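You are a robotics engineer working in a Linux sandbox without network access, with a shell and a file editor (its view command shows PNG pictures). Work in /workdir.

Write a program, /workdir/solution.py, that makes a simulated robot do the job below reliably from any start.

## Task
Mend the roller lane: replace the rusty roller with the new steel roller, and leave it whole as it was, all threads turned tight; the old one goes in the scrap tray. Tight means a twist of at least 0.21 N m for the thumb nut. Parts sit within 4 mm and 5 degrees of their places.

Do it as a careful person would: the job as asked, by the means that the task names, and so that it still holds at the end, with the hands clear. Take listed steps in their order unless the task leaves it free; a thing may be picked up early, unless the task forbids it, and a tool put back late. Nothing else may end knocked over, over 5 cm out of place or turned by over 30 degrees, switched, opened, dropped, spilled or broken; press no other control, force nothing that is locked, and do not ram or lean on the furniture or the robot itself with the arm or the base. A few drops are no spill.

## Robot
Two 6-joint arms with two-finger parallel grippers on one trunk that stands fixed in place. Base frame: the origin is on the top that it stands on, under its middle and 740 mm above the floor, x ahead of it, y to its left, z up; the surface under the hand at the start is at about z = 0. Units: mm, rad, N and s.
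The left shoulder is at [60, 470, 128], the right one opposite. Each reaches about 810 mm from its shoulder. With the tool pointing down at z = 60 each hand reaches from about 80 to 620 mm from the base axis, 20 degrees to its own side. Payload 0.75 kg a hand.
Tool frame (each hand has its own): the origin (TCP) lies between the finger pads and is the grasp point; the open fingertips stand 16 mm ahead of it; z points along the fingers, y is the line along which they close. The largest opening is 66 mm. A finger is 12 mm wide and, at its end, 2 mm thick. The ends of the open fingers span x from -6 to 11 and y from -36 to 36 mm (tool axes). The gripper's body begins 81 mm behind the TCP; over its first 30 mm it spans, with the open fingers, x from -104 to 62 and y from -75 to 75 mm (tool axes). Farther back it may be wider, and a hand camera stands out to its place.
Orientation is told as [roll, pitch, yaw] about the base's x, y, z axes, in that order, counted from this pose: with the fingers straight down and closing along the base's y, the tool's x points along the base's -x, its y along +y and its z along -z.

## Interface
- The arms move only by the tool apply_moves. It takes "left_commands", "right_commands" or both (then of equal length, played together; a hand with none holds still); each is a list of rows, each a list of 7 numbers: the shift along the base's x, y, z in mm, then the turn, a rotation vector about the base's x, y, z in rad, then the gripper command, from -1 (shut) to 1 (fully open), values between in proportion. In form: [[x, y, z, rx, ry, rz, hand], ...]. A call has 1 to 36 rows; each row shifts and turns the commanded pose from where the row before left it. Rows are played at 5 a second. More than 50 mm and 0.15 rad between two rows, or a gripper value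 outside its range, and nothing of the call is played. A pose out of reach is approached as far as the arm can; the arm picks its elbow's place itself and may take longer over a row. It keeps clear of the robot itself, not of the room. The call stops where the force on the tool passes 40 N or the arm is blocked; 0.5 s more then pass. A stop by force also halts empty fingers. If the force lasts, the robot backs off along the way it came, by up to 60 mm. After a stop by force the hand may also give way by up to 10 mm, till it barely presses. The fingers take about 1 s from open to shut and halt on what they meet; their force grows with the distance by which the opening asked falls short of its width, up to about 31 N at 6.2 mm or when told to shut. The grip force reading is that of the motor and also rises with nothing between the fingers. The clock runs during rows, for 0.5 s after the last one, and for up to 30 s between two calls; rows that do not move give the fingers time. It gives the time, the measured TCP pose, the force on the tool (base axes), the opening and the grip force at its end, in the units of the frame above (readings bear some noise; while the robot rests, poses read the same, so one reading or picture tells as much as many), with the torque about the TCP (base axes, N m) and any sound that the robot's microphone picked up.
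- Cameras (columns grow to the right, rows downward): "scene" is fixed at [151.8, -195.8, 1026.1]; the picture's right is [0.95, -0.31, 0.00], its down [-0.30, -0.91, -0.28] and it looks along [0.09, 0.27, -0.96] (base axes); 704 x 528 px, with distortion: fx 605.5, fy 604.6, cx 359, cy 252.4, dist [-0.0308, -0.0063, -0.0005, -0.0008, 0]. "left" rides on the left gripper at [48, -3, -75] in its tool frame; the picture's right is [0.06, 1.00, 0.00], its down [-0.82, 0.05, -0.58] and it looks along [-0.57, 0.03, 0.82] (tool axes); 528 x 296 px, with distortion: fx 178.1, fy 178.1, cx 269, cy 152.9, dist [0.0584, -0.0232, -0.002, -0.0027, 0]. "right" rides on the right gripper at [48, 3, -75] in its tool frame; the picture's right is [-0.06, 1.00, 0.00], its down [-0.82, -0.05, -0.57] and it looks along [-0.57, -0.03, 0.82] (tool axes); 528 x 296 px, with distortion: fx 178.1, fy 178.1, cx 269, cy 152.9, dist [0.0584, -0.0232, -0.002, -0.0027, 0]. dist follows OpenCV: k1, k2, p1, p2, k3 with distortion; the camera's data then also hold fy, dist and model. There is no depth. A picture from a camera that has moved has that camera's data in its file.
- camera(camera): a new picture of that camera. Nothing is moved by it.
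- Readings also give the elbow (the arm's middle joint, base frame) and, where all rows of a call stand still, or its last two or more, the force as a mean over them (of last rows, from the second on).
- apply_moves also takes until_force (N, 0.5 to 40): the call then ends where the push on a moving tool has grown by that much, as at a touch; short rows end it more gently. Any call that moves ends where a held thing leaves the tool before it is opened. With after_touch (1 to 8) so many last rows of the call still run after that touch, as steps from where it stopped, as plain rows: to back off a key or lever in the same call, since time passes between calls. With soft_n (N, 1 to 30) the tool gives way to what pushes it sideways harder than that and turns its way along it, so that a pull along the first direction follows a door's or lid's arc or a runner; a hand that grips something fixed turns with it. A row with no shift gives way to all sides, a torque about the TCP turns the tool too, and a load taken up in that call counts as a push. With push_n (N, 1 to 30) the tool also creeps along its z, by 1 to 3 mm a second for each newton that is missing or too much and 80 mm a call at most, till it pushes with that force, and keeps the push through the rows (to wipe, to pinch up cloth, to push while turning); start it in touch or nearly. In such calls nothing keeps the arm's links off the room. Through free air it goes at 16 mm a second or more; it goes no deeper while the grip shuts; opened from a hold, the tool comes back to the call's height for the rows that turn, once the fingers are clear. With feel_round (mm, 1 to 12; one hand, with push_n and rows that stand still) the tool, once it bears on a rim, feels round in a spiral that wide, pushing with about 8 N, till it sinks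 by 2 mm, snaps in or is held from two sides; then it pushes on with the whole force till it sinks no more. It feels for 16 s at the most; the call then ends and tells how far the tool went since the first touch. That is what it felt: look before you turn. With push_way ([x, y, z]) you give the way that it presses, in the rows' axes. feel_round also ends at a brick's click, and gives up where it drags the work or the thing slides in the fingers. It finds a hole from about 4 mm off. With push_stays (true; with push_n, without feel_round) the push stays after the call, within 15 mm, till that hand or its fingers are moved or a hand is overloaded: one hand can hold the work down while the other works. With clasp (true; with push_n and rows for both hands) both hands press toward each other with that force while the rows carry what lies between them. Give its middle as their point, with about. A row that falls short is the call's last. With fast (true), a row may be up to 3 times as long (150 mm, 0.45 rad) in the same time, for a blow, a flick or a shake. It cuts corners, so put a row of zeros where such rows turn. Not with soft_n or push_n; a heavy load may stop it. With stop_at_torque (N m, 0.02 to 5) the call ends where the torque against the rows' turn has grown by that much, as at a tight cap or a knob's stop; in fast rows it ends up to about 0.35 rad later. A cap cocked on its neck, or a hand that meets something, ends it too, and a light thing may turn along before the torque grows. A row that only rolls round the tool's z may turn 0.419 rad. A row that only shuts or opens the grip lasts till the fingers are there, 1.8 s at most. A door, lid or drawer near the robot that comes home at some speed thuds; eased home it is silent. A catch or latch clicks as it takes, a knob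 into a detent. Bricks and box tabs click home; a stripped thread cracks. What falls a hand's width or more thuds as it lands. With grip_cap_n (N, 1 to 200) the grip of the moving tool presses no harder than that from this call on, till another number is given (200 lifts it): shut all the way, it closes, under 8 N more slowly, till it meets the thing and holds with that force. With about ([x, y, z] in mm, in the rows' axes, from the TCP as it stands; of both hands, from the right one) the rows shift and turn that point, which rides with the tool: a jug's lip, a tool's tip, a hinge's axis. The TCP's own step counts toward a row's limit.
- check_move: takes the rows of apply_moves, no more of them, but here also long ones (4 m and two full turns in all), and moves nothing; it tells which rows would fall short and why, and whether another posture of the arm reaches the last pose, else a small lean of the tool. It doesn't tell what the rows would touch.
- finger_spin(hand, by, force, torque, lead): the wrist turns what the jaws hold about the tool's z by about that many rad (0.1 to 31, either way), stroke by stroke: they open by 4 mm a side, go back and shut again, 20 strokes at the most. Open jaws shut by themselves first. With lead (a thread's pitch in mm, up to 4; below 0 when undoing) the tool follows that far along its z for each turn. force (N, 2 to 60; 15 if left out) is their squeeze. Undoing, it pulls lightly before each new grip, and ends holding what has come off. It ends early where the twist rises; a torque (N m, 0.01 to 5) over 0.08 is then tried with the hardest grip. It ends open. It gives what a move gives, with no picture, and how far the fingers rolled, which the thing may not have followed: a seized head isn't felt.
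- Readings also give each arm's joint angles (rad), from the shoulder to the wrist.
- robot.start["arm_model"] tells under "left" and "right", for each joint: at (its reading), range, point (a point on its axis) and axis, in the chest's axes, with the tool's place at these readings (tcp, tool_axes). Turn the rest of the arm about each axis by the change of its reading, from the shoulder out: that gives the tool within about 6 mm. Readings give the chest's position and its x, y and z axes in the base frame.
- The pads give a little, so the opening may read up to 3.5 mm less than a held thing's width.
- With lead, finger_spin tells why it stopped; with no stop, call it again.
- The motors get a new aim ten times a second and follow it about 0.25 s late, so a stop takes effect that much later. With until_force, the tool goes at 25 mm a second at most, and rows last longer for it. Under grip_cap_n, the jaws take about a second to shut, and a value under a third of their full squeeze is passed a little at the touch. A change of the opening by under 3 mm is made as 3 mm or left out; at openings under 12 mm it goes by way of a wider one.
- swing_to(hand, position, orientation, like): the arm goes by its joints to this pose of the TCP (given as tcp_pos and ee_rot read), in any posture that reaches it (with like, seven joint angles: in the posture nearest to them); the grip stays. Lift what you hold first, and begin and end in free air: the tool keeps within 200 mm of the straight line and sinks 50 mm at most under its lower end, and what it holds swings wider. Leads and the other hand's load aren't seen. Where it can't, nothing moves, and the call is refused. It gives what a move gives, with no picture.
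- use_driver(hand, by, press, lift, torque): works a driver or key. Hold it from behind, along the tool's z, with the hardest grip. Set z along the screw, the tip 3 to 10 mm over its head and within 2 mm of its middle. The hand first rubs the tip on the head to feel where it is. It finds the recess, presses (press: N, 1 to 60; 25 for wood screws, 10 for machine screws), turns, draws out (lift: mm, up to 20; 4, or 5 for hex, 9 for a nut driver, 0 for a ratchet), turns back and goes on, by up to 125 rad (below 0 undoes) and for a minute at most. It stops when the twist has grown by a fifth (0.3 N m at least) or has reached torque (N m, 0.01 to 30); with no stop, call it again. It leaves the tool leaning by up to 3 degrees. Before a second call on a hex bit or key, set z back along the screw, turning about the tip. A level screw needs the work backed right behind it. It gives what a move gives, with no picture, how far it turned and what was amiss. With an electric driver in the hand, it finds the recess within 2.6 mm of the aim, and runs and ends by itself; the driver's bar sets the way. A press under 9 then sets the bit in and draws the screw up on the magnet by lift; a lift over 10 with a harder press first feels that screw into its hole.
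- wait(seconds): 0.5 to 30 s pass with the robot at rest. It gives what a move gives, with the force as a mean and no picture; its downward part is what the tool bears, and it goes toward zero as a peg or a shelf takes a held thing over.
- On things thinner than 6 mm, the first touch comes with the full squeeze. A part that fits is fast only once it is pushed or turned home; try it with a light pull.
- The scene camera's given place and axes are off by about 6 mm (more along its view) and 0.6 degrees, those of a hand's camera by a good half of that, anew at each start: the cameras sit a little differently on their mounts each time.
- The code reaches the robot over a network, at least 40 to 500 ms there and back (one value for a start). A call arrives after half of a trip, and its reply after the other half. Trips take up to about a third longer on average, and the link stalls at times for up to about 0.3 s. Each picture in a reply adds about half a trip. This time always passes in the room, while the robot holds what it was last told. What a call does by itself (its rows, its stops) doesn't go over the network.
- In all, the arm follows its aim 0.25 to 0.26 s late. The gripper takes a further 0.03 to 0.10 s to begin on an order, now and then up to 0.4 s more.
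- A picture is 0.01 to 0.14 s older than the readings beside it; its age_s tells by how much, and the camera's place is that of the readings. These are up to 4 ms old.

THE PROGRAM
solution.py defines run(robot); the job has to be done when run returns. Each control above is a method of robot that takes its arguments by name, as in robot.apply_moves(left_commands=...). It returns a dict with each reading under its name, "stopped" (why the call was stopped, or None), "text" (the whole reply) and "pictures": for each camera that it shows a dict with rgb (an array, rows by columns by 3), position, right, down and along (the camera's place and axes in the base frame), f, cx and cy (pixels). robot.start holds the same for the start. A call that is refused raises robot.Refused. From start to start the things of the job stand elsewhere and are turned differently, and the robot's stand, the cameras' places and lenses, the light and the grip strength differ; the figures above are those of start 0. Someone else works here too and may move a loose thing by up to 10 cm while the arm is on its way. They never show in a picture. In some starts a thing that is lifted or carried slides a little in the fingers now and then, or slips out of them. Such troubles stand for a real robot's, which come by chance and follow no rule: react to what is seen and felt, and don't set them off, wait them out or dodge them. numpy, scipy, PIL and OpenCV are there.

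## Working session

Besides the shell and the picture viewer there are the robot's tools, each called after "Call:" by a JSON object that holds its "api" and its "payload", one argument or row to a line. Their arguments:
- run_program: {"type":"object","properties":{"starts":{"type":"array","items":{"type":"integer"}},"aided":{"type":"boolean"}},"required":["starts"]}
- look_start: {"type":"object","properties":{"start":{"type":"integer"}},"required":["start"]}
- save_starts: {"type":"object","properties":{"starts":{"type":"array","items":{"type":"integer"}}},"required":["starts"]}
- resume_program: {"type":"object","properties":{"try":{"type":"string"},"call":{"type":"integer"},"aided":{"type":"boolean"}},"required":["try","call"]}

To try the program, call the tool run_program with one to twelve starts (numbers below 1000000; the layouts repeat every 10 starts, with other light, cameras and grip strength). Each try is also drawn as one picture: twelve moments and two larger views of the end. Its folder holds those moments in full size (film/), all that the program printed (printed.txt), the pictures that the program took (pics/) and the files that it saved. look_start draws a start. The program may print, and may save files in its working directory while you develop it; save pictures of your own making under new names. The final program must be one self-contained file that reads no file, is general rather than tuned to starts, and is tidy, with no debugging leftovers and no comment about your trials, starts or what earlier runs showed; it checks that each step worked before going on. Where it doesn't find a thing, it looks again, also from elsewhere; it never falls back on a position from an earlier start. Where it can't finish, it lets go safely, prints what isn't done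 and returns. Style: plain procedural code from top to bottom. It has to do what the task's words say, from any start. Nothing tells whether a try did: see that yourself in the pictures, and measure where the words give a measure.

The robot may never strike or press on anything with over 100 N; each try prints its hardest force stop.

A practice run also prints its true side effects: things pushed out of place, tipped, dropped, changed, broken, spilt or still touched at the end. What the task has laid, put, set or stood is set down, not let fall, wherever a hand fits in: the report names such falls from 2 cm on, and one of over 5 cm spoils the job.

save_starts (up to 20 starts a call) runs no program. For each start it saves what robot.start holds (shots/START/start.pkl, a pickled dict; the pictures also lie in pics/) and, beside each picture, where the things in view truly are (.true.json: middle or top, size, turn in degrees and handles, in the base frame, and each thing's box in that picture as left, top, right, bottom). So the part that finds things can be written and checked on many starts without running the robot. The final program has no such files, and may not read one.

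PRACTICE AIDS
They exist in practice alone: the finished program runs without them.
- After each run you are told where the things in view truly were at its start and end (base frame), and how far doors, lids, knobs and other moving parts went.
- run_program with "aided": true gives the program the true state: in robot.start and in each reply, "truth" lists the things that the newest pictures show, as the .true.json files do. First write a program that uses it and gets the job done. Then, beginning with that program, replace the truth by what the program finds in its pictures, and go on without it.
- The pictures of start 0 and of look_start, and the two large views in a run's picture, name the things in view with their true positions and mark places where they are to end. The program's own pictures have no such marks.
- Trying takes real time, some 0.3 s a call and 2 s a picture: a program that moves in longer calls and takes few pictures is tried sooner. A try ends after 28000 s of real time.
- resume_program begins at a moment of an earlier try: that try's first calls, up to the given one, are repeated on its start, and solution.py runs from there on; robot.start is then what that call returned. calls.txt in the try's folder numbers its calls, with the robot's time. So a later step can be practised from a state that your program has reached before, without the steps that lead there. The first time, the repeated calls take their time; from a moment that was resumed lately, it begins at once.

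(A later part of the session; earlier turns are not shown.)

```bash
cd /workdir; cat src/e_arm.py
```

```text
# ---------------------------------------------------------------- the arms
# An arm is a dict. Its joints stick within a dead band round their aim, and its true pose differs from the read
# one by an error that is learnt from the hand camera: joint offsets, a shift of the whole arm and a local rest.

JOINTS = [0, 1, 3, 4, 5, 6]
DEAD_BAND = np.array([4.5, 7.0, 5.0, 2.0, 2.2, 2.5]) / 1000
JOINT_STEP = np.array([1.0, 1.5, 1.5, 2.0, 2.0, 2.0]) / 1000
LOCAL_ERROR = np.array([1.2, 1.2, 1.2, 0.007, 0.007, 0.007])
FULL_OPENING = 66.0
TOUCH = 6.0
POINT_DOWN = pose(turn=(0, np.pi, 0))


def make_arm(robot, hand):
    start = robot.start
    model = start["arm_model"][hand]
    chest = pose(start["chest position"])
    home = pose(apply(chest, model["tcp"]))
    home[:3, :3] = Rotation.from_matrix(np.array(model["tool_axes"]).T).as_matrix()
    axes = np.array(model["axis"])[JOINTS]
    spread = np.r_[np.array([1.5, 1.5, 1.5, 3, 3, 3]) * DEG, 11, 11, 4, np.array([0.4, 0.4, 1.5]) * DEG, LOCAL_ERROR]
    arm = {"robot": robot, "hand": hand, "home": home, "at": np.array(model["at"])[JOINTS],
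           "axes": axes / norm(axes, axis=1, keepdims=True), "points": apply(chest, model["point"])[JOINTS],
           "range": np.array(model["range"])[JOINTS], "grip": 1.0, "held": None, "lead": np.zeros(6), "friction": [0.15],
           "error": np.zeros(18), "cov": np.diag(spread ** 2)}
    note(arm, start)
    arm["aim"], arm["passed"], arm["command"] = arm["q"], arm["q"], None
    arm["seen_from"], arm["shoulder"] = read_pose(arm), arm["points"][0, :2]
    arm["gains"] = white_balance(start["pictures"][hand])
    view = make_view(start["pictures"][hand], arm["gains"])
    arm["mount"] = fit_mount(view, reading(arm, "opening"), inv(read_pose(arm)) @ view["T"])
    return arm


def reading(arm, name):
    return np.array(arm["reply"][arm["hand"] + "_" + name], float)


def read_pose(arm):
    T = pose(reading(arm, "tcp_pos"))
    T[:3, :3] = Rotation.from_euler("xyz", reading(arm, "ee_rot")).as_matrix()
    return T @ POINT_DOWN


def note(arm, reply):
    """Takes in a reply. The tool's pose is read more finely than the joints, so it refines them."""
    arm["reply"] = reply
    q = reading(arm, "joint angles")[JOINTS]
    T, J = forward(arm, q)
    arm["q"] = q + np.clip(np.linalg.lstsq(J, gap(read_pose(arm), T), rcond=None)[0], -0.004, 0.004)


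def forward(arm, q):
    """The tool's pose as read at these joint angles, and its Jacobian."""
    T = np.eye(4)
    axes, points = np.zeros((6, 3)), np.zeros((6, 3))
    for k in range(6):
        axes[k], points[k] = T[:3, :3] @ arm["axes"][k], apply(T, arm["points"][k])
        step = pose(turn=arm["axes"][k] * (q[k] - arm["at"][k]))
        step[:3, 3] = arm["points"][k] - step[:3, :3] @ arm["points"][k]
        T = T @ step
    T = T @ arm["home"]
    return T, np.c_[np.cross(axes, T[:3, 3] - points), axes].T


def shift_terms(lever):
    """What a small shift and turn about a point do to a pose that lies at this lever from it."""
    terms = np.eye(6)
    terms[:3, 3:] = np.cross(np.eye(3), lever).T
    return terms


def error_terms(T, J):
    return np.c_[J, shift_terms(T[:3, 3] - [300, 0, 0]), np.eye(6)]


def true_forward(arm, q):
    T, J = forward(arm, q)
    return nudged(T, error_terms(T, J) @ arm["error"]), J


def where(arm):
    """The best estimate of the tool's true pose."""
    return true_forward(arm, arm["q"])[0]


def solve(arm, goal, q):
    """The joint angles near q that truly put the tool at the goal, or None."""
    for _ in range(30):
        T, J = true_forward(arm, q)
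        miss = gap(goal, T)
        if norm(miss[:3]) < 0.02 and norm(miss[3:]) < 1e-4:
            return q
        step = np.linalg.lstsq(J, miss, rcond=None)[0]
        q = q + step * min(1, 0.4 / np.abs(step).max())
    return None


def by_trunk(places):
    """Whether places are too close to the trunk for a hand, or lie behind it."""
    x, y = places[..., 0], places[..., 1]
    return np.hypot(np.maximum(x, 0), y) < 115 + np.maximum(-x, 0)


def posture(arm, goal):
    """The joint angles of the usual posture for a pose, or None if it is out of reach."""
    reach = goal[:2, 3] - arm["shoulder"]
    if not 170 < norm(reach) < 700 or by_trunk(goal[:2, 3]):
        return None
    q = np.array([np.arctan2(reach[1], reach[0]) * arm["axes"][0, 2], 0.1, 1.5, 0.0, 1.5, 0.0])
    T, J = forward(arm, q)
    turn = T[:3, :3].T @ goal[:3, 0]
    q[5] = np.arctan2(turn[1], turn[0]) * np.sign(J[3:, 5] @ T[:3, 2])
    q = solve(arm, goal, q)
    if q is None:
        return None
    q[5] = wrap(q[5])
    inside = (q > arm["range"][:, 0] + 0.05) & (q < arm["range"][:, 1] - 0.05)
    return q if inside.all() and q[2] > 0.4 and q[4] > 0.3 else None


def fell_short(arm):
    return "out of reach" in arm["reply"]["text"]


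def send(arm, steps, **options):
    """Plays steps of the tool. Returns why the arm stopped early, or None."""
    rows = [[float(value) for value in step] + [arm["grip"]] for step in steps]
    for step in steps if arm["command"] is not None else []:
        arm["command"] = pose(turn=step[3:]) @ arm["command"]
    for first in range(0, len(rows), 36):
        note(arm, arm["robot"].apply_moves(**{arm["hand"] + "_commands": rows[first:first + 36]}, **options))
        if arm["reply"]["stopped"]:
            arm["aim"], arm["passed"], arm["lead"] = arm["q"], arm["q"], np.zeros(6)
            if "stop_at_torque" not in options or "measured" in arm["reply"]["stopped"]:
                arm["command"] = None
            break
        if fell_short(arm):
            arm["command"] = None
            break
    part, stopped = arm["held"], arm["reply"]["stopped"]
    if part and (reading(arm, "opening") < 0.6 * part["width"] or "left the tool" in str(stopped)):
        part["at"], part["lost"], arm["held"] = where(arm) @ arm["in_hand"], True, None
        raise Trouble(f"the {part['name']} slipped out of the fingers")
    return stopped


def follow(arm, path, free=True):
    """Leads the joints along a path of angles, each aim set ahead by the dead band.

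    In free air the joints rest one dead band behind their aim, which tells anew where that aim is.
    An arm that cannot get to the path's end goes back the way it came.
    """
    if free:
        arm["aim"], arm["passed"] = arm["q"] + arm["lead"], arm["q"]
    steps, before = [], forward(arm, arm["aim"])[0]
    for q in path:
        moving = np.abs(q - arm["passed"]) > JOINT_STEP
        arm["lead"] = np.where(moving, np.sign(q - arm["passed"]) * DEAD_BAND, arm["lead"])
        arm["passed"] = np.where(moving, q, arm["passed"])
        arm["aim"] = q + arm["lead"]
        T = forward(arm, arm["aim"])[0]
        step = gap(T, before)
        parts = int(max(norm(step[:3]) / 48, norm(step[3:]) / 0.145)) + 1
        steps += [step / parts] * parts
        before = T
    stopped = send(arm, steps)
    if stopped:
        raise Trouble(f"the {arm['hand']} arm was stopped: {stopped}")
    if fell_short(arm) and norm(gap(read_pose(arm), before)[:3]) > 25:
        way_back = path[:norm(np.array(path) - arm["q"], axis=1).argmin()][::-1]
        if way_back:
            follow(arm, way_back)
        raise Trouble(f"the {arm['hand']} arm cannot get there")


def line(arm, goal, step=15.0, free=True):
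    """Moves the tool straight to a pose near by."""
    start, q, path = where(arm), arm["q"], []
    way = gap(goal, start)
    count = int(max(norm(way[:3]) / step, norm(way[3:]) / 0.1)) + 1
    for k in range(1, count + 1):
        q = solve(arm, nudged(start, way * k / count), q)
        if q is None:
            raise Trouble(f"a pose is out of the {arm['hand']} arm's reach")
        path.append(q)
    follow(arm, path, free)


def route(arm, first, last):
    """Joint angles along a swing that does not sag on its way, and begins and ends gently."""
    low, high = (true_forward(arm, q)[0][2, 3] for q in (first, last))
    count = int(np.max(np.abs(last - first) / [0.07, 0.1, 0.1, 0.12, 0.12, 0.14])) + 2
    path = []
    for share in (1 - np.cos(np.linspace(0, np.pi, count + 1)[1:])) / 2:
        q = first + share * (last - first)
        T = true_forward(arm, q)[0]
        level = solve(arm, raised(T, low + share * (high - low) - T[2, 3]), q)
        path.append(q if level is None else level)
    return path


def settle(arm, goal, within=1.5):
    """Corrects the tool's pose in free air."""
    for _ in range(6):
        miss = gap(goal, where(arm))
        if max(norm(miss[:2]), abs(miss[2]), 130 * norm(miss[3:5]), 100 * abs(miss[5])) < within:
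            return
        line(arm, nudged(goal, -0.15 * miss))


def trim(arm, goal, within=0.5):
    """Corrects the tool's place and heading more finely, with the joints of the wrist alone."""
    for _ in range(6):
        miss = gap(goal, where(arm))[[0, 1, 5]]
        if max(norm(miss[:2]), 110 * abs(miss[2])) < within:
            return
        step = np.linalg.solve(forward(arm, arm["q"])[1][[0, 1, 5], 3:], miss)
        follow(arm, [arm["q"] + np.r_[0, 0, 0, np.clip(0.75 * step, -0.012, 0.012)]])


def backed(T, height):
    """A tool's pose drawn back along its own axis to a height."""
    return T @ pose((0, 0, (height - T[2, 3]) / T[2, 2]))


def lower(arm, goal, step=2.5, stiff_wrist=False, aslant=False):
    """Lowers the tool onto a pose in short steps, till it is there or meets something. Returns how far above it ends.

    With a stiff wrist it goes straight down from where it is, which keeps its place best over a short way.
    Aslant, it goes along its own axis.
    """
    asked = left = height = where(arm)[2, 3] - goal[2, 3]
    start, slope = arm["q"], np.r_[np.linalg.solve(forward(arm, arm["q"])[1][:3, :3], [0, 0, -1]), 0, 0, 0]
    drag = [3.0]
    while left > 0.7 and left - asked < 12:
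        asked -= min(step, left)
        if stiff_wrist:
            follow(arm, [start + slope * (height - asked)], free=False)
        else:
            line(arm, backed(goal, goal[2, 3] + asked) if aslant else raised(goal, asked), free=False)
        before, left = left, where(arm)[2, 3] - goal[2, 3]
        stalled = before - left < 0.4 * min(step, before)
        if reading(arm, "force")[2] - np.median(drag) > (TOUCH if stalled else 1.7 * TOUCH):
            break
        if not stalled:
            drag.append(reading(arm, "force")[2])
    return left


def wiggle(arm, goal, size):
    """Keeps the push, while the wrist leads the tool once round the goal's axis and twists it to and fro."""
    J = forward(arm, arm["q"])[1][[0, 1, 5], 3:]
    miss = gap(goal, where(arm))[[0, 1, 5]]
    angles = np.linspace(0, 2 * np.pi, 14)
    offsets = np.vstack([size * np.c_[np.cos(angles), np.sin(angles), np.sin(3 * angles) / 150], np.zeros(3)])
    push = (arm["aim"] - arm["lead"])[:3]
    follow(arm, [np.r_[push, arm["q"][3:] + np.linalg.solve(J, miss + offset)] for offset in offsets], free=False)


def work_down(arm, goal, height):
    """Lowers the tool to a height above its goal, feeling round whatever is in the way. Returns whether it got there.

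    Once the part has gone some way in, what guides it tells its place better than the pictures did.
    """
    size, lowest, top = 0.0, np.inf, where(arm)[2, 3]
    while size < 3:
        left = lower(arm, raised(goal, -4)) - 4
        if left < height + 2.5:
            return True
        size, lowest = 0.8 if left < lowest - 3 else size + 0.8, min(left, lowest)
        if size < 1 and where(arm)[2, 3] < top - 6:
            goal = nudged(goal, gap(where(arm), goal) * [1, 1, 0, 0, 0, 0])
        wiggle(arm, goal, size)
    return False


def ease(arm):
    """Takes the push off what the tool touches."""
    follow(arm, [arm["q"]], free=False)


def learn_command(arm):
    """Tells the arm a pose outright, in free air. The wrist can turn alone only about the axis that was told."""
    if arm["command"] is None:
        command = read_pose(arm)
        note(arm, arm["robot"].swing_to(hand=arm["hand"], position=list(command[:3, 3] + [0, 0, 8]),
                                        orientation=list(reading(arm, "ee_rot")), like=list(reading(arm, "joint angles"))))
        arm["aim"], arm["passed"], arm["lead"], arm["command"] = arm["q"], arm["q"], np.zeros(6), command


def roll(arm, angle, step=0.4, **options):
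    """Turns the wrist alone; a positive angle is anticlockwise, seen from above. Returns why it stopped, or None."""
    T, J = forward(arm, arm["aim"])
    count = int(abs(angle) / step) + 1
    change = -np.eye(6)[5] * np.sign(J[3:, 5] @ T[:3, 2]) * angle
    arm["aim"], arm["passed"] = arm["aim"] + change, arm["passed"] + change
    arm["lead"][5] = np.copysign(DEAD_BAND[5], change[5])
    axis = (T if arm["command"] is None else arm["command"])[:3, 2]
    return send(arm, [np.r_[0, 0, 0, -axis * angle / count]] * count, **options)


def wrist(arm, q=None):
    """The wrist's angle, anticlockwise as seen from above."""
    T, J = forward(arm, arm["q"] if q is None else q)
    return -(arm["q"] if q is None else q)[5] * np.sign(J[3:, 5] @ T[:3, 2])


def set_grip(arm, opening, **options):
    """Returns the opening that the fingers come to."""
    grip = float(np.clip(2 * opening / FULL_OPENING - 1, -1, 1))
    if grip != arm["grip"]:
        arm["grip"] = grip
        send(arm, [np.zeros(6)], **options)
    return float(reading(arm, "opening"))


def locate(arm, view, thing, doubt, guess=None):
    """Corrects both the arm's error and a thing's pose from a picture. Returns whether the thing was seen there.

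    doubt is how far the thing may be off: sideways, in height and in its turn. guess is where it seems to be.
    """
    T, J = forward(arm, arm["q"])
    terms = error_terms(T, J)
    kept = 0.9 * np.exp(-norm(gap(T, arm["seen_from"]) * [1, 1, 1, 60, 60, 60]) / 150)
    fade = np.r_[np.ones(12), np.full(6, kept)]
    error = arm["error"] * fade
    cov = arm["cov"] * np.outer(fade, fade) + np.diag(np.r_[np.zeros(12), LOCAL_ERROR ** 2 * (1 - kept ** 2)])
    tool = nudged(T, terms @ error)
    play = [doubt[0], doubt[0], doubt[1], 0, 0, doubt[2] * (thing["kind"] != "nut")]
    own = shift_terms(tool[:3, 3] - thing["at"][:3, 3]) * play
    expected = terms @ cov @ terms.T + own @ own.T
    eye = inv(tool @ arm["mount"])
    blur = np.sqrt(np.trace(expected[:3, :3])) + 150 * np.sqrt(np.trace(expected[3:, 3:]))
    result = fit(view, thing["body"], eye @ (thing["at"] if guess is None else guess), eye @ pose(tool[:3, 3]), expected,
                 reaches=(14, 9, 6, 4, 3) if blur > 14 else (10, 6, 4, 3))
    if result["share"] < thing["share"] or result["lengthwise"] < 0.25 or result["count"] < 20:
        return False
    gain = cov @ terms.T @ inv(expected)
    arm["error"] = error + gain @ gap(thing["at"] @ inv(result["T"]) @ inv(arm["mount"]), tool)
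    arm["cov"], arm["seen_from"] = cov - gain @ (expected - result["cov"]) @ gain.T, T
    view["T"] = where(arm) @ arm["mount"]
    height = thing["at"][2, 3]
    thing["at"] = levelled(view["T"] @ result["T"])
    if not doubt[1]:
        thing["at"][2, 3] = height
    return True
```

```bash
cd /workdir; cat runs/043_start150/printed.txt | head -40; echo ----; grep -v "^ *$" runs/043_start150/log.txt | cut -c1-220 | tail -70
```

```text
Trouble: the rusty roller's place is out of the left arm's reach.
Trouble: there is no free place for the rusty roller.
Trouble: there is no free place for the rusty roller.
Trouble: there is no free place for the rusty roller.
Trouble: there is no free place for the rusty roller.
Trouble: there is no free place for the rusty roller.
Trouble: there is no free place for the rusty roller.
Giving up: it did not work in seven attempts.
Not done: scrap the rusty roller, refit the new roller, refit the far keeper bar, refit the far guide rail, refit the near keeper bar, refit the near guide rail, screw on the far thumb nut, screw on the near thumb nut.
----
      v65 locate near keeper bar ok 1.00/150 at [534.5 512.6  49.  -89.6] corr [ 0.1  0.1  0.4  0.2 -0.2 -0. ] thing [ 0.1 -0.1  0.  -0.1]
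CHECKPOINT 421 before 6 rusty roller t 585.8 cpu 17
scrap rusty roller [c421]
  take right rusty roller [c421]
    pick_up left rusty roller [c421]
      approach left rusty roller [c421]
        v66 locate lane ok 0.83/496 at [195.2 117.1 159.4  -1.4] corr [ 0.5  0.4 -0.7 -0.  -0.1  0.1] thing [-0.1 -0.1  0.  -0. ]
        v67 locate lane ok 0.68/416 at [193.3 116.2  90.2  -0.6] corr [-0.  -0.2 -0.1 -0.   0.1  0. ] thing [-0.  0.  0. -0.]
        settle 1 [-1.3  0.  -0.1  0.3  0.  -0.1]
        v68 locate lane ok 0.79/356 at [192.9 116.3  53.6  -1.2] corr [-0.2  0.1 -0.4  0.   0.  -0. ] thing [ 0. -0.  0. -0.]
        settle 0 [ 0.5 -0.8 -0.2 -0.2  0.2  0.3]
      grip 0 F=[2.3, -0.1, 4.2] T=[-0.02, 0.01, -0.05] o=31.0 g=33.0
      lift left rusty roller [c431]
        v69 hold ok 1.00/107 [-1.   0.  -0.2 -0.   0.2 -0.2]
    put_on_bench left [c434]
      set_down left [ 160. -140.   16.   50.] [c434]
      TROUBLE set_down the rusty roller's place is out of the left arm's reach
    TROUBLE put_on_bench the rusty roller's place is out of the left arm's reach
  TROUBLE take the rusty roller's place is out of the left arm's reach
TROUBLE scrap the rusty roller's place is out of the left arm's reach
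scrap rusty roller [c434]
  take right rusty roller [c434]
    put_on_bench left [c434]
      share_bench [c434]
    TROUBLE put_on_bench there is no free place for the rusty roller
  TROUBLE take there is no free place for the rusty roller
TROUBLE scrap there is no free place for the rusty roller
scrap rusty roller [c434]
  take right rusty roller [c434]
    put_on_bench left [c434]
      share_bench [c434]
    TROUBLE put_on_bench there is no free place for the rusty roller
  TROUBLE take there is no free place for the rusty roller
TROUBLE scrap there is no free place for the rusty roller
scrap rusty roller [c434]
  take right rusty roller [c434]
    put_on_bench left [c434]
      share_bench [c434]
    TROUBLE put_on_bench there is no free place for the rusty roller
  TROUBLE take there is no free place for the rusty roller
TROUBLE scrap there is no free place for the rusty roller
scrap rusty roller [c434]
  take right rusty roller [c434]
    put_on_bench left [c434]
      share_bench [c434]
    TROUBLE put_on_bench there is no free place for the rusty roller
  TROUBLE take there is no free place for the rusty roller
TROUBLE scrap there is no free place for the rusty roller
scrap rusty roller [c434]
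  take right rusty roller [c434]
    put_on_bench left [c434]
      share_bench [c434]
    TROUBLE put_on_bench there is no free place for the rusty roller
  TROUBLE take there is no free place for the rusty roller
TROUBLE scrap there is no free place for the rusty roller
scrap rusty roller [c434]
  take right rusty roller [c434]
    put_on_bench left [c434]
      share_bench [c434]
    TROUBLE put_on_bench there is no free place for the rusty roller
  TROUBLE take there is no free place for the rusty roller
TROUBLE scrap there is no free place for the rusty roller
stand_clear left [c434]
  put_on_bench left [c434]
    share_bench [c434]
    set_down left [610. 450.  16.  90.] [c434]
      v70 hold ok 0.91/98 [-1.   0.1 -0.1 -0.   0.2 -0.2]
      lower 44.3(-1.0,-0.5):2 42.8(-1.1,-0.5):1 38.8(-0.7,-0.2):2 36.1(-1.3,-0.1):2 33.8(-0.8,-0.2):2 30.2(-0.6,-0.1):1 27.3(-1.1,0.0):2 24.4(-1.1,0.1):2 21.6(-0.7,0.0):2 18.0(-1.0,0.1):1 15.7(-1.3,0.3):2 11.6(-1.6,0.3):
      v71 locate rusty roller ok 0.93/111 at [603.7 449.8  52.7 -90.7] corr [-0.6 -0.1  1.1 -0.1 -0.  -0.1] thing [ 1.6 -0.3  0.  -0.1]
stand_clear right [c459]
```

```bash
cd /workdir; cat dev/devtail.py | head -150; cat dev/x19.py dev/x20.py
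```

```text
# ======== development logging
import pickle as _pk, os as _os, time as _time, functools as _ft, base64 as _b64, zlib as _zl
_LOG=open('log.txt','w'); _N={'views':0,'calls':0,'depth':0,'t':0,'truth':None}
np.set_printoptions(suppress=True,precision=2,linewidth=200)
def log(*a):
    _LOG.write('  '*_N['depth']+' '.join(str(np.round(x,2)) if isinstance(x,(float,np.floating)) else str(x) for x in a)+'\n'); _LOG.flush()
def vec(T): return np.r_[T[:3,3],turn_of(T)/DEG]
def xyzw(T): return None if T is None else np.round(np.r_[T[:3,3],yaw_of(T)/DEG],1)
def dg(a,b): return gap(a,b)*[1,1,1,1/DEG,1/DEG,1/DEG]
def keep(tag,view,**k):
    d={a:b for a,b in view.items() if a not in('maps','rgb')}; d['rgb']=np.clip(view['rgb']+0.5,0,255).astype(np.uint8); d.update(k); d['tag']=f"{_N['views']} {tag}"
    with open('views.pkl','ab') as f: _pk.dump(d,f)
    view['n']=_N['views']; _N['views']+=1; return view['n']
def brief(arm):
    r=arm['reply']; h=arm['hand']
    return f"F={r[h+'_force']} T={r[h+'_ft_torque']} o={r[h+'_opening']} g={r[h+'_gripper_force']}"+(f" STOP={r['stopped']}" if r['stopped'] else '')
class _Robot:
    def __init__(s,r): s._r=r; s.start=r.start; s.Refused=r.Refused
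    def __getattr__(s,n):
        f=getattr(s._r,n)
        def g(**k):
            _N['calls']+=1; r=f(**k); _N['t']=r.get('t',_N['t'])
            if 'truth' in r: _N['truth']=r['truth']
            for l in r['text'].split('\n'):
                if 'sound' in l or 'heard' in l: log('SOUND',l)
                if 'out of reach' in l: log('SHORT',l[:200])
            if r.get('stopped'): log('STOPPED',r['stopped'])
            return r
        return g
def _strip(room):
    arms=[{k:v for k,v in a.items() if k not in('robot','reply')} for a in room['arms']]
    out={k:v for k,v in room.items() if k not in('robot','arms','worker')}
    out['arms']=arms; out['worker']=[a is room.get('worker') for a in room['arms']]
    return out
def checkpoint(room,tag):
    class P(_pk.Pickler):
        def persistent_id(s,o):
            if isinstance(o,dict) and 'solids' in o: return ('body',_pk.dumps(o['solids']))
    with open(f"state_{_N['calls']}.pkl",'wb') as f: P(f).dump(_strip(room))
    log('CHECKPOINT',_N['calls'],tag,'t',_N['t'],'cpu',round(_time.process_time()))
def restore(robot,state,calls):
    import io
    class U(_pk.Unpickler):
        def persistent_load(s,p): return make_body(_pk.loads(p[1]))
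    room=U(io.BytesIO(_zl.decompress(_b64.b85decode(state)))).load(); _N['calls']=calls
    room['robot']=robot; r=robot.wait(seconds=0.5)
    room.setdefault('gains',1)
    for a in room['arms']: a['robot']=robot; note(a,r); a.setdefault('gains',1)
    room['worker']=room['arms'][room['worker'].index(True)]
    return room
def _name(a):
    if isinstance(a,dict): return a.get('name') or a.get('hand')
    if isinstance(a,np.ndarray) and a.shape==(4,4): return str(xyzw(a))
    if isinstance(a,(int,float)): return str(round(a,2))
def _trace(name):
    f=globals()[name]
    @_ft.wraps(f)
    def g(*a,**k):
        log(name,*[n for n in map(_name,a) if n],f"[c{_N['calls']}]"); _N['depth']+=1
        try: r=f(*a,**k)
        except Trouble as e: _N['depth']-=1; log('TROUBLE',name,e); raise
        _N['depth']-=1
        if r is not None and name not in('approach','views_round'): log(' ->',xyzw(r) if isinstance(r,np.ndarray) and r.shape==(4,4) else r)
        return r
    globals()[name]=g
_FITS=[]
_fit=fit
def fit(view,body,T0,pivot,spread,others=(),reaches=(10,6,4,3)):
    r=_fit(view,body,T0,pivot,spread,others,reaches); _FITS[:]=[r]
    with open('fits.pkl','ab') as f: _pk.dump((view.get('n'),body['solids'],T0,pivot,spread,[(b['solids'],T) for b,T in others],reaches,r),f)
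    return r
_tv=take_view
_hf=hide_fingers
def hide_fingers(view,*a):
    _hf(view,*a); view['n']=_N['views']
def take_view(room,arm):
    v=_tv(room,arm); keep(arm['hand'],v,tool=where(arm),mount=arm['mount'],truth=_N['truth']); return v
_sv=scene_view
def scene_view(room):
    v=_sv(room); keep('scene',v); return v
_loc=locate
def locate(arm,view,thing,doubt,guess=None):
    b=where(arm); a=thing['at']; ok=_loc(arm,view,thing,doubt,guess); r=_FITS[0]
    log(f"v{view.get('n')} locate {thing['name']} {'ok' if ok else 'FAILED'} {r['share']:.2f}/{r['count']} at {xyzw(b@POINT_DOWN)} corr",np.round(dg(where(arm),b),1),'thing',np.round(dg(thing['at'],a)[[0,1,2,5]],1))
    return ok
_ch=check_hold
def check_hold(room,arm,view):
    ok=_ch(room,arm,view); r=_FITS[0]
    log(f"v{view.get('n')} hold {'ok' if ok else 'FAILED'} {r['share']:.2f}/{r['count']}",np.round(dg(arm['in_hand'],inv(arm['held']['hold']@POINT_DOWN)),1)); return ok
_se=search
def search(view,thing,near,*a):
    t=_time.process_time(); r=_se(view,thing,near,*a); log(f"v{view.get('n')} search {thing['name']}",xyzw(r[0]),r[1],'was',xyzw(near),f'{_time.process_time()-t:.1f}s'); return r
_low=lower
def lower(arm,goal,*a,**k):
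    global follow
    L=follow; tr=[]
    def l2(arm,*b,**c):
        L(arm,*b,**c); d=gap(where(arm),goal); tr.append(f"{d[2]:.1f}({d[0]:.1f},{d[1]:.1f}):{reading(arm,'force')[2]:.0f}")
    follow=l2
    try: r=_low(arm,goal,*a,**k)
    finally: follow=L; log('lower',' '.join(tr))
    return r
_roll=roll
def roll(arm,angle,*a,**k):
    b=where(arm); w=wrist(arm); r=_roll(arm,angle,*a,**k)
    log('roll',angle,'got',wrist(arm)-w,'shift',np.round(gap(where(arm),b)[:3],1),'tilt',np.round((where(arm)[:2,2]-b[:2,2])/DEG,1),brief(arm),k or ''); return r
_sg=set_grip
def set_grip(arm,o,**k):
    g=arm['grip']; r=_sg(arm,o,**k)
    if g!=arm['grip'] and o<15: log('grip',o,brief(arm))
    return r
_set=settle
def settle(arm,goal,*a,**k):
    c=_N['calls']; _set(arm,goal,*a,**k); log('settle',_N['calls']-c,np.round(dg(goal,where(arm)),1))
for _n in ('survey find_lane hunt inspect find_again approach pick_up lift set_down seat put_in_lane offset_seen share_bench unscrew comes_off screw_on work_down wiggle tighten screw_down take scrap refit lay_aside find_fallen put_right turn_over pick_up_fallen open_bench views_round put_on_bench stand_clear check_way_up').split():
    if _n in globals(): _trace(_n)
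_per=persist
def persist(room,step,part):
    if part is room['lane']: return _per(room,step,part)
    room['step']=room.get('step',-1)+1; checkpoint(room,f"before {room['step']} {part['name']}"); return _per(room,step,part)
def eul(T): return np.round(np.r_[T[:3,3],Rotation.from_matrix(T[:3,:3]).as_euler('xyz')/DEG])
def truth_of(part):
    name=part['name'].replace('far ','').replace('near ','').replace('new','steel')
    tr=[(t['centre'],t['yaw'],t['tilt']) for t in _N['truth'] or [] if t['name']==name and 'centre' in t]
    return min(tr,key=lambda t:norm(np.array(t[0])-part['at'][:3,3])) if tr else None
_bm=best_match
def best_match(votes,part,last):
    r=_bm(votes,part,last); log('match',len(votes),eul(r[0]),r[1]); return r
_rec=recognise
def recognise(room,views,part,guesses,scales):
    ok=_rec(room,views,part,guesses,scales); log(f"v{views[-1].get('n')} recognise",ok,'lie',part['lie'],eul(part['at']),'TRUE',truth_of(part)); return ok
_ff=fit_fallen
def fit_fallen(room,views,part,at,spread):
    r=_ff(room,views,part,at,spread); _N.setdefault('ff',[]).append((part['lie'],round(r[1],2))); return r
_rec2=recognise
def recognise(*a):
    _N['ff']=[]; ok=_rec2(*a); log('  shares',{k:float(max(s for l,s in _N['ff'] if l==k)) for k,_ in _N['ff']}); return ok
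_cw=check_way_up
def check_way_up(room,arm):
    a=arm['held']['lie']; _cw(room,arm); log('way up',a,'->',arm['held']['lie'])
_pr=put_right
def put_right(room,part):
    if part['lost'] or part['fallen']:
        room['part']=part['name']; checkpoint(room,'put_right '+part['name']); return _pr(room,part)
_to=turn_over
def turn_over(room,arm):
    room['part']=arm['held']['name']; checkpoint(room,'turn_over'); return _to(room,arm)
_plan=plan
def run(robot):
    robot=_Robot(robot); room=restore(robot,_STATE,_CALLS); _DROP['room']=room
    carry_on(room)
    for arm in room['arms']: stand_clear(room,arm)
def run(robot):
    robot=_Robot(robot); room=restore(robot,_STATE,_CALLS); _DROP['room']=room
    s,n=room['steps'][room['step']]; room['step']-=1
    part=part_named(room,n)
    persist(room,globals()[s],part)
    pick_up(room,room['worker'],part); check_way_up(room,room['worker']); print('lie',part['lie'])
    put_on_bench(room,room['worker'],[room['worker']])
```

```bash
cd /workdir; cat dev/v.py; ls runs/043_start150/ | head -30; sed -n 150,260p dev/devtail.py; cat dev/empty.py
```

```text
import sys,pickle,json,time,glob,os
sys.path.insert(0,'/workdir')
for f in sorted(glob.glob('/workdir/src/[a-y]*.py')): exec(compile(open(f).read(),f,'exec'))
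np.set_printoptions(suppress=True,precision=2,linewidth=170)
def overlay(view,things,sc=2.5,crop=None,text='',gamma=0.8,reach=3,others=()):
    im=(255*(view['rgb'][:,:,::-1]/255)**gamma).astype(np.uint8)
    im=cv2.resize(im,None,fx=sc,fy=sc,interpolation=cv2.INTER_CUBIC)
    for i,(b,T) in enumerate(things):
        pts,px,n,a,c=expected_edges(view,b,T,[t for j,t in enumerate(things) if j!=i]+list(others))
        if len(px)==0: continue
        off,ok=find_edges(view,px,n,a,c,reach)
        for p,nn,o,k in zip(px,n,off,ok):
            q=tuple(((p+0.5)*sc*16-8).astype(int))
            cv2.circle(im,q,18,(0,255,0) if k and abs(o)<1 else ((255,255,0) if k else (255,0,255)),-1,cv2.LINE_AA,4)
    if crop: im=im[int(crop[1]*sc):int(crop[3]*sc),int(crop[0]*sc):int(crop[2]*sc)].copy()
    cv2.putText(im,text,(4,im.shape[0]-6),0,0.5,(255,255,255),1)
    return im
def sheet(ims,cols,out='/workdir/dev/z.png'):
    H=max(i.shape[0] for i in ims);W=max(i.shape[1] for i in ims)
    ims=[cv2.copyMakeBorder(i,0,H-i.shape[0],0,W-i.shape[1],cv2.BORDER_CONSTANT) for i in ims]
    while len(ims)%cols: ims.append(np.zeros_like(ims[0]))
    cv2.imwrite(out,np.vstack([np.hstack(ims[k:k+cols]) for k in range(0,len(ims),cols)]))
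def start(s): return pickle.load(open(f'/workdir/shots/{s}/start.pkl','rb'))
def truth(s):
    T={}
    for c in ['scene','left','right']:
        for t in json.load(open(f'/workdir/shots/{s}/pics/000_{c}.true.json'))['things']:
            if 'centre' in t: T[(t['name'],tuple(t['centre']))]=t
    return list(T.values())
def true_lane(s):
    T=truth(s); t=[t for t in T if t['name']=='roller lane frame'][0]
    n=np.array([t['centre'] for t in T if t['name']=='steel roller' and t['centre'][2]>40]); n=n[np.argsort(-n[:,1])]
    d=n[-1]-n[0]
    return flat(*t['centre'][:2],0,np.arctan2(d[1],d[0]))
def vec(T): return np.r_[T[:3,3],turn_of(T)/DEG]
def tool(r,h='left'):
    T=np.eye(4); T[:3,:3]=Rotation.from_euler('xyz',r[h+'_ee_rot']).as_matrix()@np.diag([-1.,1,-1]); T[:3,3]=r[h+'_tcp_pos']; return T
def views(run):
    out=[]
    if not os.path.exists(run): run=sorted(glob.glob(f'/workdir/runs/{run}*'))[-1]
    with open(run+'/views.pkl','rb') as f:
        while True:
            try: out.append(pickle.load(f))
            except EOFError: break
    return out
def live(d):
    d=dict(d); d['rgb']=d['rgb'].astype(np.float32); d['maps']=colour_maps(d['rgb']); return d
def plain(d,sc=1.0,crop=None,gamma=0.8,text=None):
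    im=(255*(d['rgb'][:,:,::-1]/255)**gamma).astype(np.uint8)
    if crop: im=im[crop[1]:crop[3],crop[0]:crop[2]]
    im=cv2.resize(im,None,fx=sc,fy=sc,interpolation=cv2.INTER_CUBIC)
    cv2.putText(im,text or d.get('tag',''),(4,im.shape[0]-6),0,0.5,(255,255,255),1); return im

def lane_state(gone=0,rusty=3):
    solids=frame_solids()
    for k,x in enumerate(SLOTS): solids+=placed(roller_solids(RUST if k==rusty else STEEL),flat(x,0,AXLE_Z,np.pi/2))
    for y in (-SIDE_Y,SIDE_Y):
        if y<0 or gone<3: solids+=placed(bar_solids(12,GREY),flat(0,y,56))
        if y<0 or gone<2: solids+=placed(bar_solids(26,YELLOW),flat(0,y,75))
        if y<0 or gone<1: solids+=placed(nut_solids(),flat(0,y,96))
    return make_body(solids)

def fits(run):
    out=[]
    if not os.path.exists(run): run=sorted(glob.glob(f'/workdir/runs/{run}*'))[-1]
    with open(run+'/fits.pkl','rb') as f:
        while True:
            try: out.append(pickle.load(f))
            except EOFError: break
    return out
def show_fit(run,n,k=-1,sc=1.6,crop=None,V=None,F=None):
    V=V or views(run); F=[f for f in (F or fits(run)) if f[0]==n]
    v=live(V[n])
    if not F: return plain(v,sc,crop)
    _,sol,T0,piv,spread,others,reaches,r=F[k]
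    return overlay(v,[(make_body(sol),r['T'])],sc,crop,f"{n} {r['share']:.2f}/{r['count']}",others=[(make_body(s),T) for s,T in others])

def load_state(path):
    import io
    class U(pickle.Unpickler):
        def persistent_load(s,p): return make_body(pickle.loads(p[1]))
    room=U(open(path,'rb')).load()
    room['worker']=room['arms'][room['worker'].index(True)]
    return room
def map_picture(room,sc=2,text=''):
    im=np.zeros(GRID.shape[:2]+(3,),np.uint8)
    im[room['open']]=(60,60,60); im[room['bare']]=(60,110,150); im[tall_things(room)]//=2; im[tall_things(room),0]+=90
    for t in lying_about(room): im[covered([t],0)]={'lane':(255,120,0),'tray':(0,0,255),'bar':(0,255,255),'nut':(80,80,255)}.get(t['kind'],(220,220,220))
    im=cv2.resize(im,None,fx=sc,fy=sc,interpolation=cv2.INTER_NEAREST)
    for a in room['arms']:
        c=tuple(((a['shoulder']-GRID[0,0])/CELL*sc).astype(int))
        for r in (200,300,400,500): cv2.circle(im,c,int(r/CELL*sc),(0,160,0),1)
    im=np.ascontiguousarray(im.transpose(1,0,2)[::-1,::-1])
    cv2.putText(im,text,(4,im.shape[0]-6),0,0.5,(255,255,255),1)
    return im
calls.txt
film
film.png
fits.pkl
log.txt
pics
printed.txt
solution.py
state_159.pkl
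state_198.pkl
state_234.pkl
state_29.pkl
state_352.pkl
state_386.pkl
state_421.pkl
views.pkl
_plan=plan
def plan(room):
    steps=_plan(room); room['steps']=[(s.__name__,p['name']) for s,p in steps]; return steps
def part_named(room,name): return [p for p in parts_of(room) if p['name']==name][0]
def carry_on(room):
    first=room['step']; room['step']-=1
    for s,n in room['steps'][first:]:
        persist(room,globals()[s],part_named(room,n))
# ---- practice drops: open the fingers after so many rows of a carry
_DROP={'rows':None,'room':None,'p':lambda part:0,'rng':np.random.default_rng(0),'max':45}
def _dropping(s,**k):
    room=_DROP['room']; key=[n for n in k if n.endswith('_commands')][0]
    arm=room and [a for a in room['arms'] if a['hand']==key[:-9]][0]
    send_=_Robot.__getattr__(s,'apply_moves')
    if not arm or not arm['held'] or _DROP['rows'] is None: return send_(**k)
    rows=k[key]
    if len(rows)<=_DROP['rows']: _DROP['rows']-=len(rows); return send_(**k)
    n=_DROP['rows']; _DROP['rows']=None
    wide=2*(arm['held']['width']+14)/66-1
    rows=[r[:6]+[wide if i>=n else r[6]] for i,r in enumerate(rows[:min(n+3,36)])]
    send_(**{key:rows}); r=send_(**{key:[[0]*6+[-1]]}); r['stopped']='practice drop: the held thing left the tool'
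    log('DROP',arm['held']['name'],r[arm['hand']+'_tcp_pos'],'opening',r[arm['hand']+'_opening'])
    return r
_Robot.apply_moves=_dropping
_lift=lift
def lift(room,arm,part,*a):
    _DROP['rows']=int(_DROP['rng'].integers(4,_DROP['max'])) if not part['fallen'] and _DROP['rng'].random()<_DROP['p'](part) else None
    return _lift(room,arm,part,*a)
_mr=make_room
def make_room(robot):
    _DROP['room']=_mr(robot); _DROP['rng']=np.random.default_rng(int(abs(robot.start['left_tcp_pos'][0])*10)+_DROP.get('seed',0)); return _DROP['room']
_run=run
def run(robot): _run(_Robot(robot))
```

```bash
cd /workdir; cat runs/043_start162/printed.txt | head -40; echo ----; grep -n "CHECKPOINT\|SHORT\|TROUBLE\|SOUND\|STOPPED" runs/043_start162/log.txt | cut -c1-260 | tail -90
```

```text
Trouble: the new roller's place is out of the left arm's reach.
Trouble: the far guide rail slipped out of the fingers.
Trouble: the left arm cannot get there.
Trouble: the left arm cannot get there.
Trouble: the left arm cannot get there.
Trouble: the far guide rail leaves the fingers no room.
Trouble: the far guide rail slipped out of the fingers.
Trouble: the left arm cannot get there.
Giving up: it did not work in seven attempts.
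Not done: refit the far guide rail, refit the near keeper bar, refit the near guide rail, screw on the far thumb nut, screw on the near thumb nut.
----
34:CHECKPOINT 28 before 0 far thumb nut t 82.9 cpu 20
109:CHECKPOINT 136 before 1 far guide rail t 234.6 cpu 22
127:CHECKPOINT 172 before 2 far keeper bar t 275.3 cpu 23
145:CHECKPOINT 201 before 3 near thumb nut t 308.2 cpu 24
220:CHECKPOINT 317 before 4 near guide rail t 451.4 cpu 26
238:CHECKPOINT 351 before 5 near keeper bar t 492.5 cpu 27
256:CHECKPOINT 386 before 6 rusty roller t 534.8 cpu 27
304:CHECKPOINT 461 before 7 new roller t 643.9 cpu 30
314:      TROUBLE approach the new roller's place is out of the left arm's reach
315:    TROUBLE pick_up the new roller's place is out of the left arm's reach
316:  TROUBLE take the new roller's place is out of the left arm's reach
317:TROUBLE refit the new roller's place is out of the left arm's reach
369:CHECKPOINT 553 before 8 far keeper bar t 786.2 cpu 33
400:CHECKPOINT 615 before 9 far guide rail t 852.5 cpu 34
412:        STOPPED stopped in row 11 (left hand): the held thing left the tool; the commanded pose is now the measured one
413:      TROUBLE lift the far guide rail slipped out of the fingers
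414:    TROUBLE pick_up the far guide rail slipped out of the fingers
415:  TROUBLE take the far guide rail slipped out of the fingers
416:TROUBLE refit the far guide rail slipped out of the fingers
418:CHECKPOINT 628 put_right far guide rail t 870.9 cpu 34
450:  CHECKPOINT 674 turn_over t 945.0 cpu 40
468:    SHORT left hand out of reach, approached as far as the arm can: row 6 (row 6: joint 6 at its end (1 is at the shoulder); short by 7.0 mm and 0.07 rad)
469:  TROUBLE turn_over the left arm cannot get there
470:TROUBLE put_right the left arm cannot get there
471:CHECKPOINT 717 put_right far guide rail t 995.7 cpu 42
473:  CHECKPOINT 717 turn_over t 995.7 cpu 42
491:    SHORT left hand out of reach, approached as far as the arm can: row 6 (row 6: joint 6 at its end (1 is at the shoulder); short by 6.0 mm and 0.052 rad)
492:  TROUBLE turn_over the left arm cannot get there
493:TROUBLE put_right the left arm cannot get there
494:CHECKPOINT 762 put_right far guide rail t 1042.8 cpu 43
496:  CHECKPOINT 762 turn_over t 1042.8 cpu 43
514:    SHORT left hand out of reach, approached as far as the arm can: row 6 (row 6: joint 6 at its end (1 is at the shoulder); short by 7.0 mm and 0.07 rad)
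515:  TROUBLE turn_over the left arm cannot get there
516:TROUBLE put_right the left arm cannot get there
517:CHECKPOINT 808 put_right far guide rail t 1091.0 cpu 44
519:  CHECKPOINT 808 turn_over t 1091.0 cpu 44
534:    TROUBLE pick_up_fallen the far guide rail leaves the fingers no room
535:  TROUBLE turn_over the far guide rail leaves the fingers no room
536:TROUBLE put_right the far guide rail leaves the fingers no room
537:CHECKPOINT 845 put_right far guide rail t 1128.0 cpu 45
568:      STOPPED stopped in row 12 (left hand): the held thing left the tool; the commanded pose is now the measured one
569:    TROUBLE lift the far guide rail slipped out of the fingers
570:  TROUBLE pick_up_fallen the far guide rail slipped out of the fingers
571:TROUBLE put_right the far guide rail slipped out of the fingers
573:CHECKPOINT 894 put_right far guide rail t 1214.9 cpu 52
605:  CHECKPOINT 943 turn_over t 1302.1 cpu 58
623:    SHORT left hand out of reach, approached as far as the arm can: row 6 (row 6: joint 6 at its end (1 is at the shoulder); short by 6.0 mm and 0.052 rad)
624:  TROUBLE turn_over the left arm cannot get there
625:TROUBLE put_right the left arm cannot get there
```

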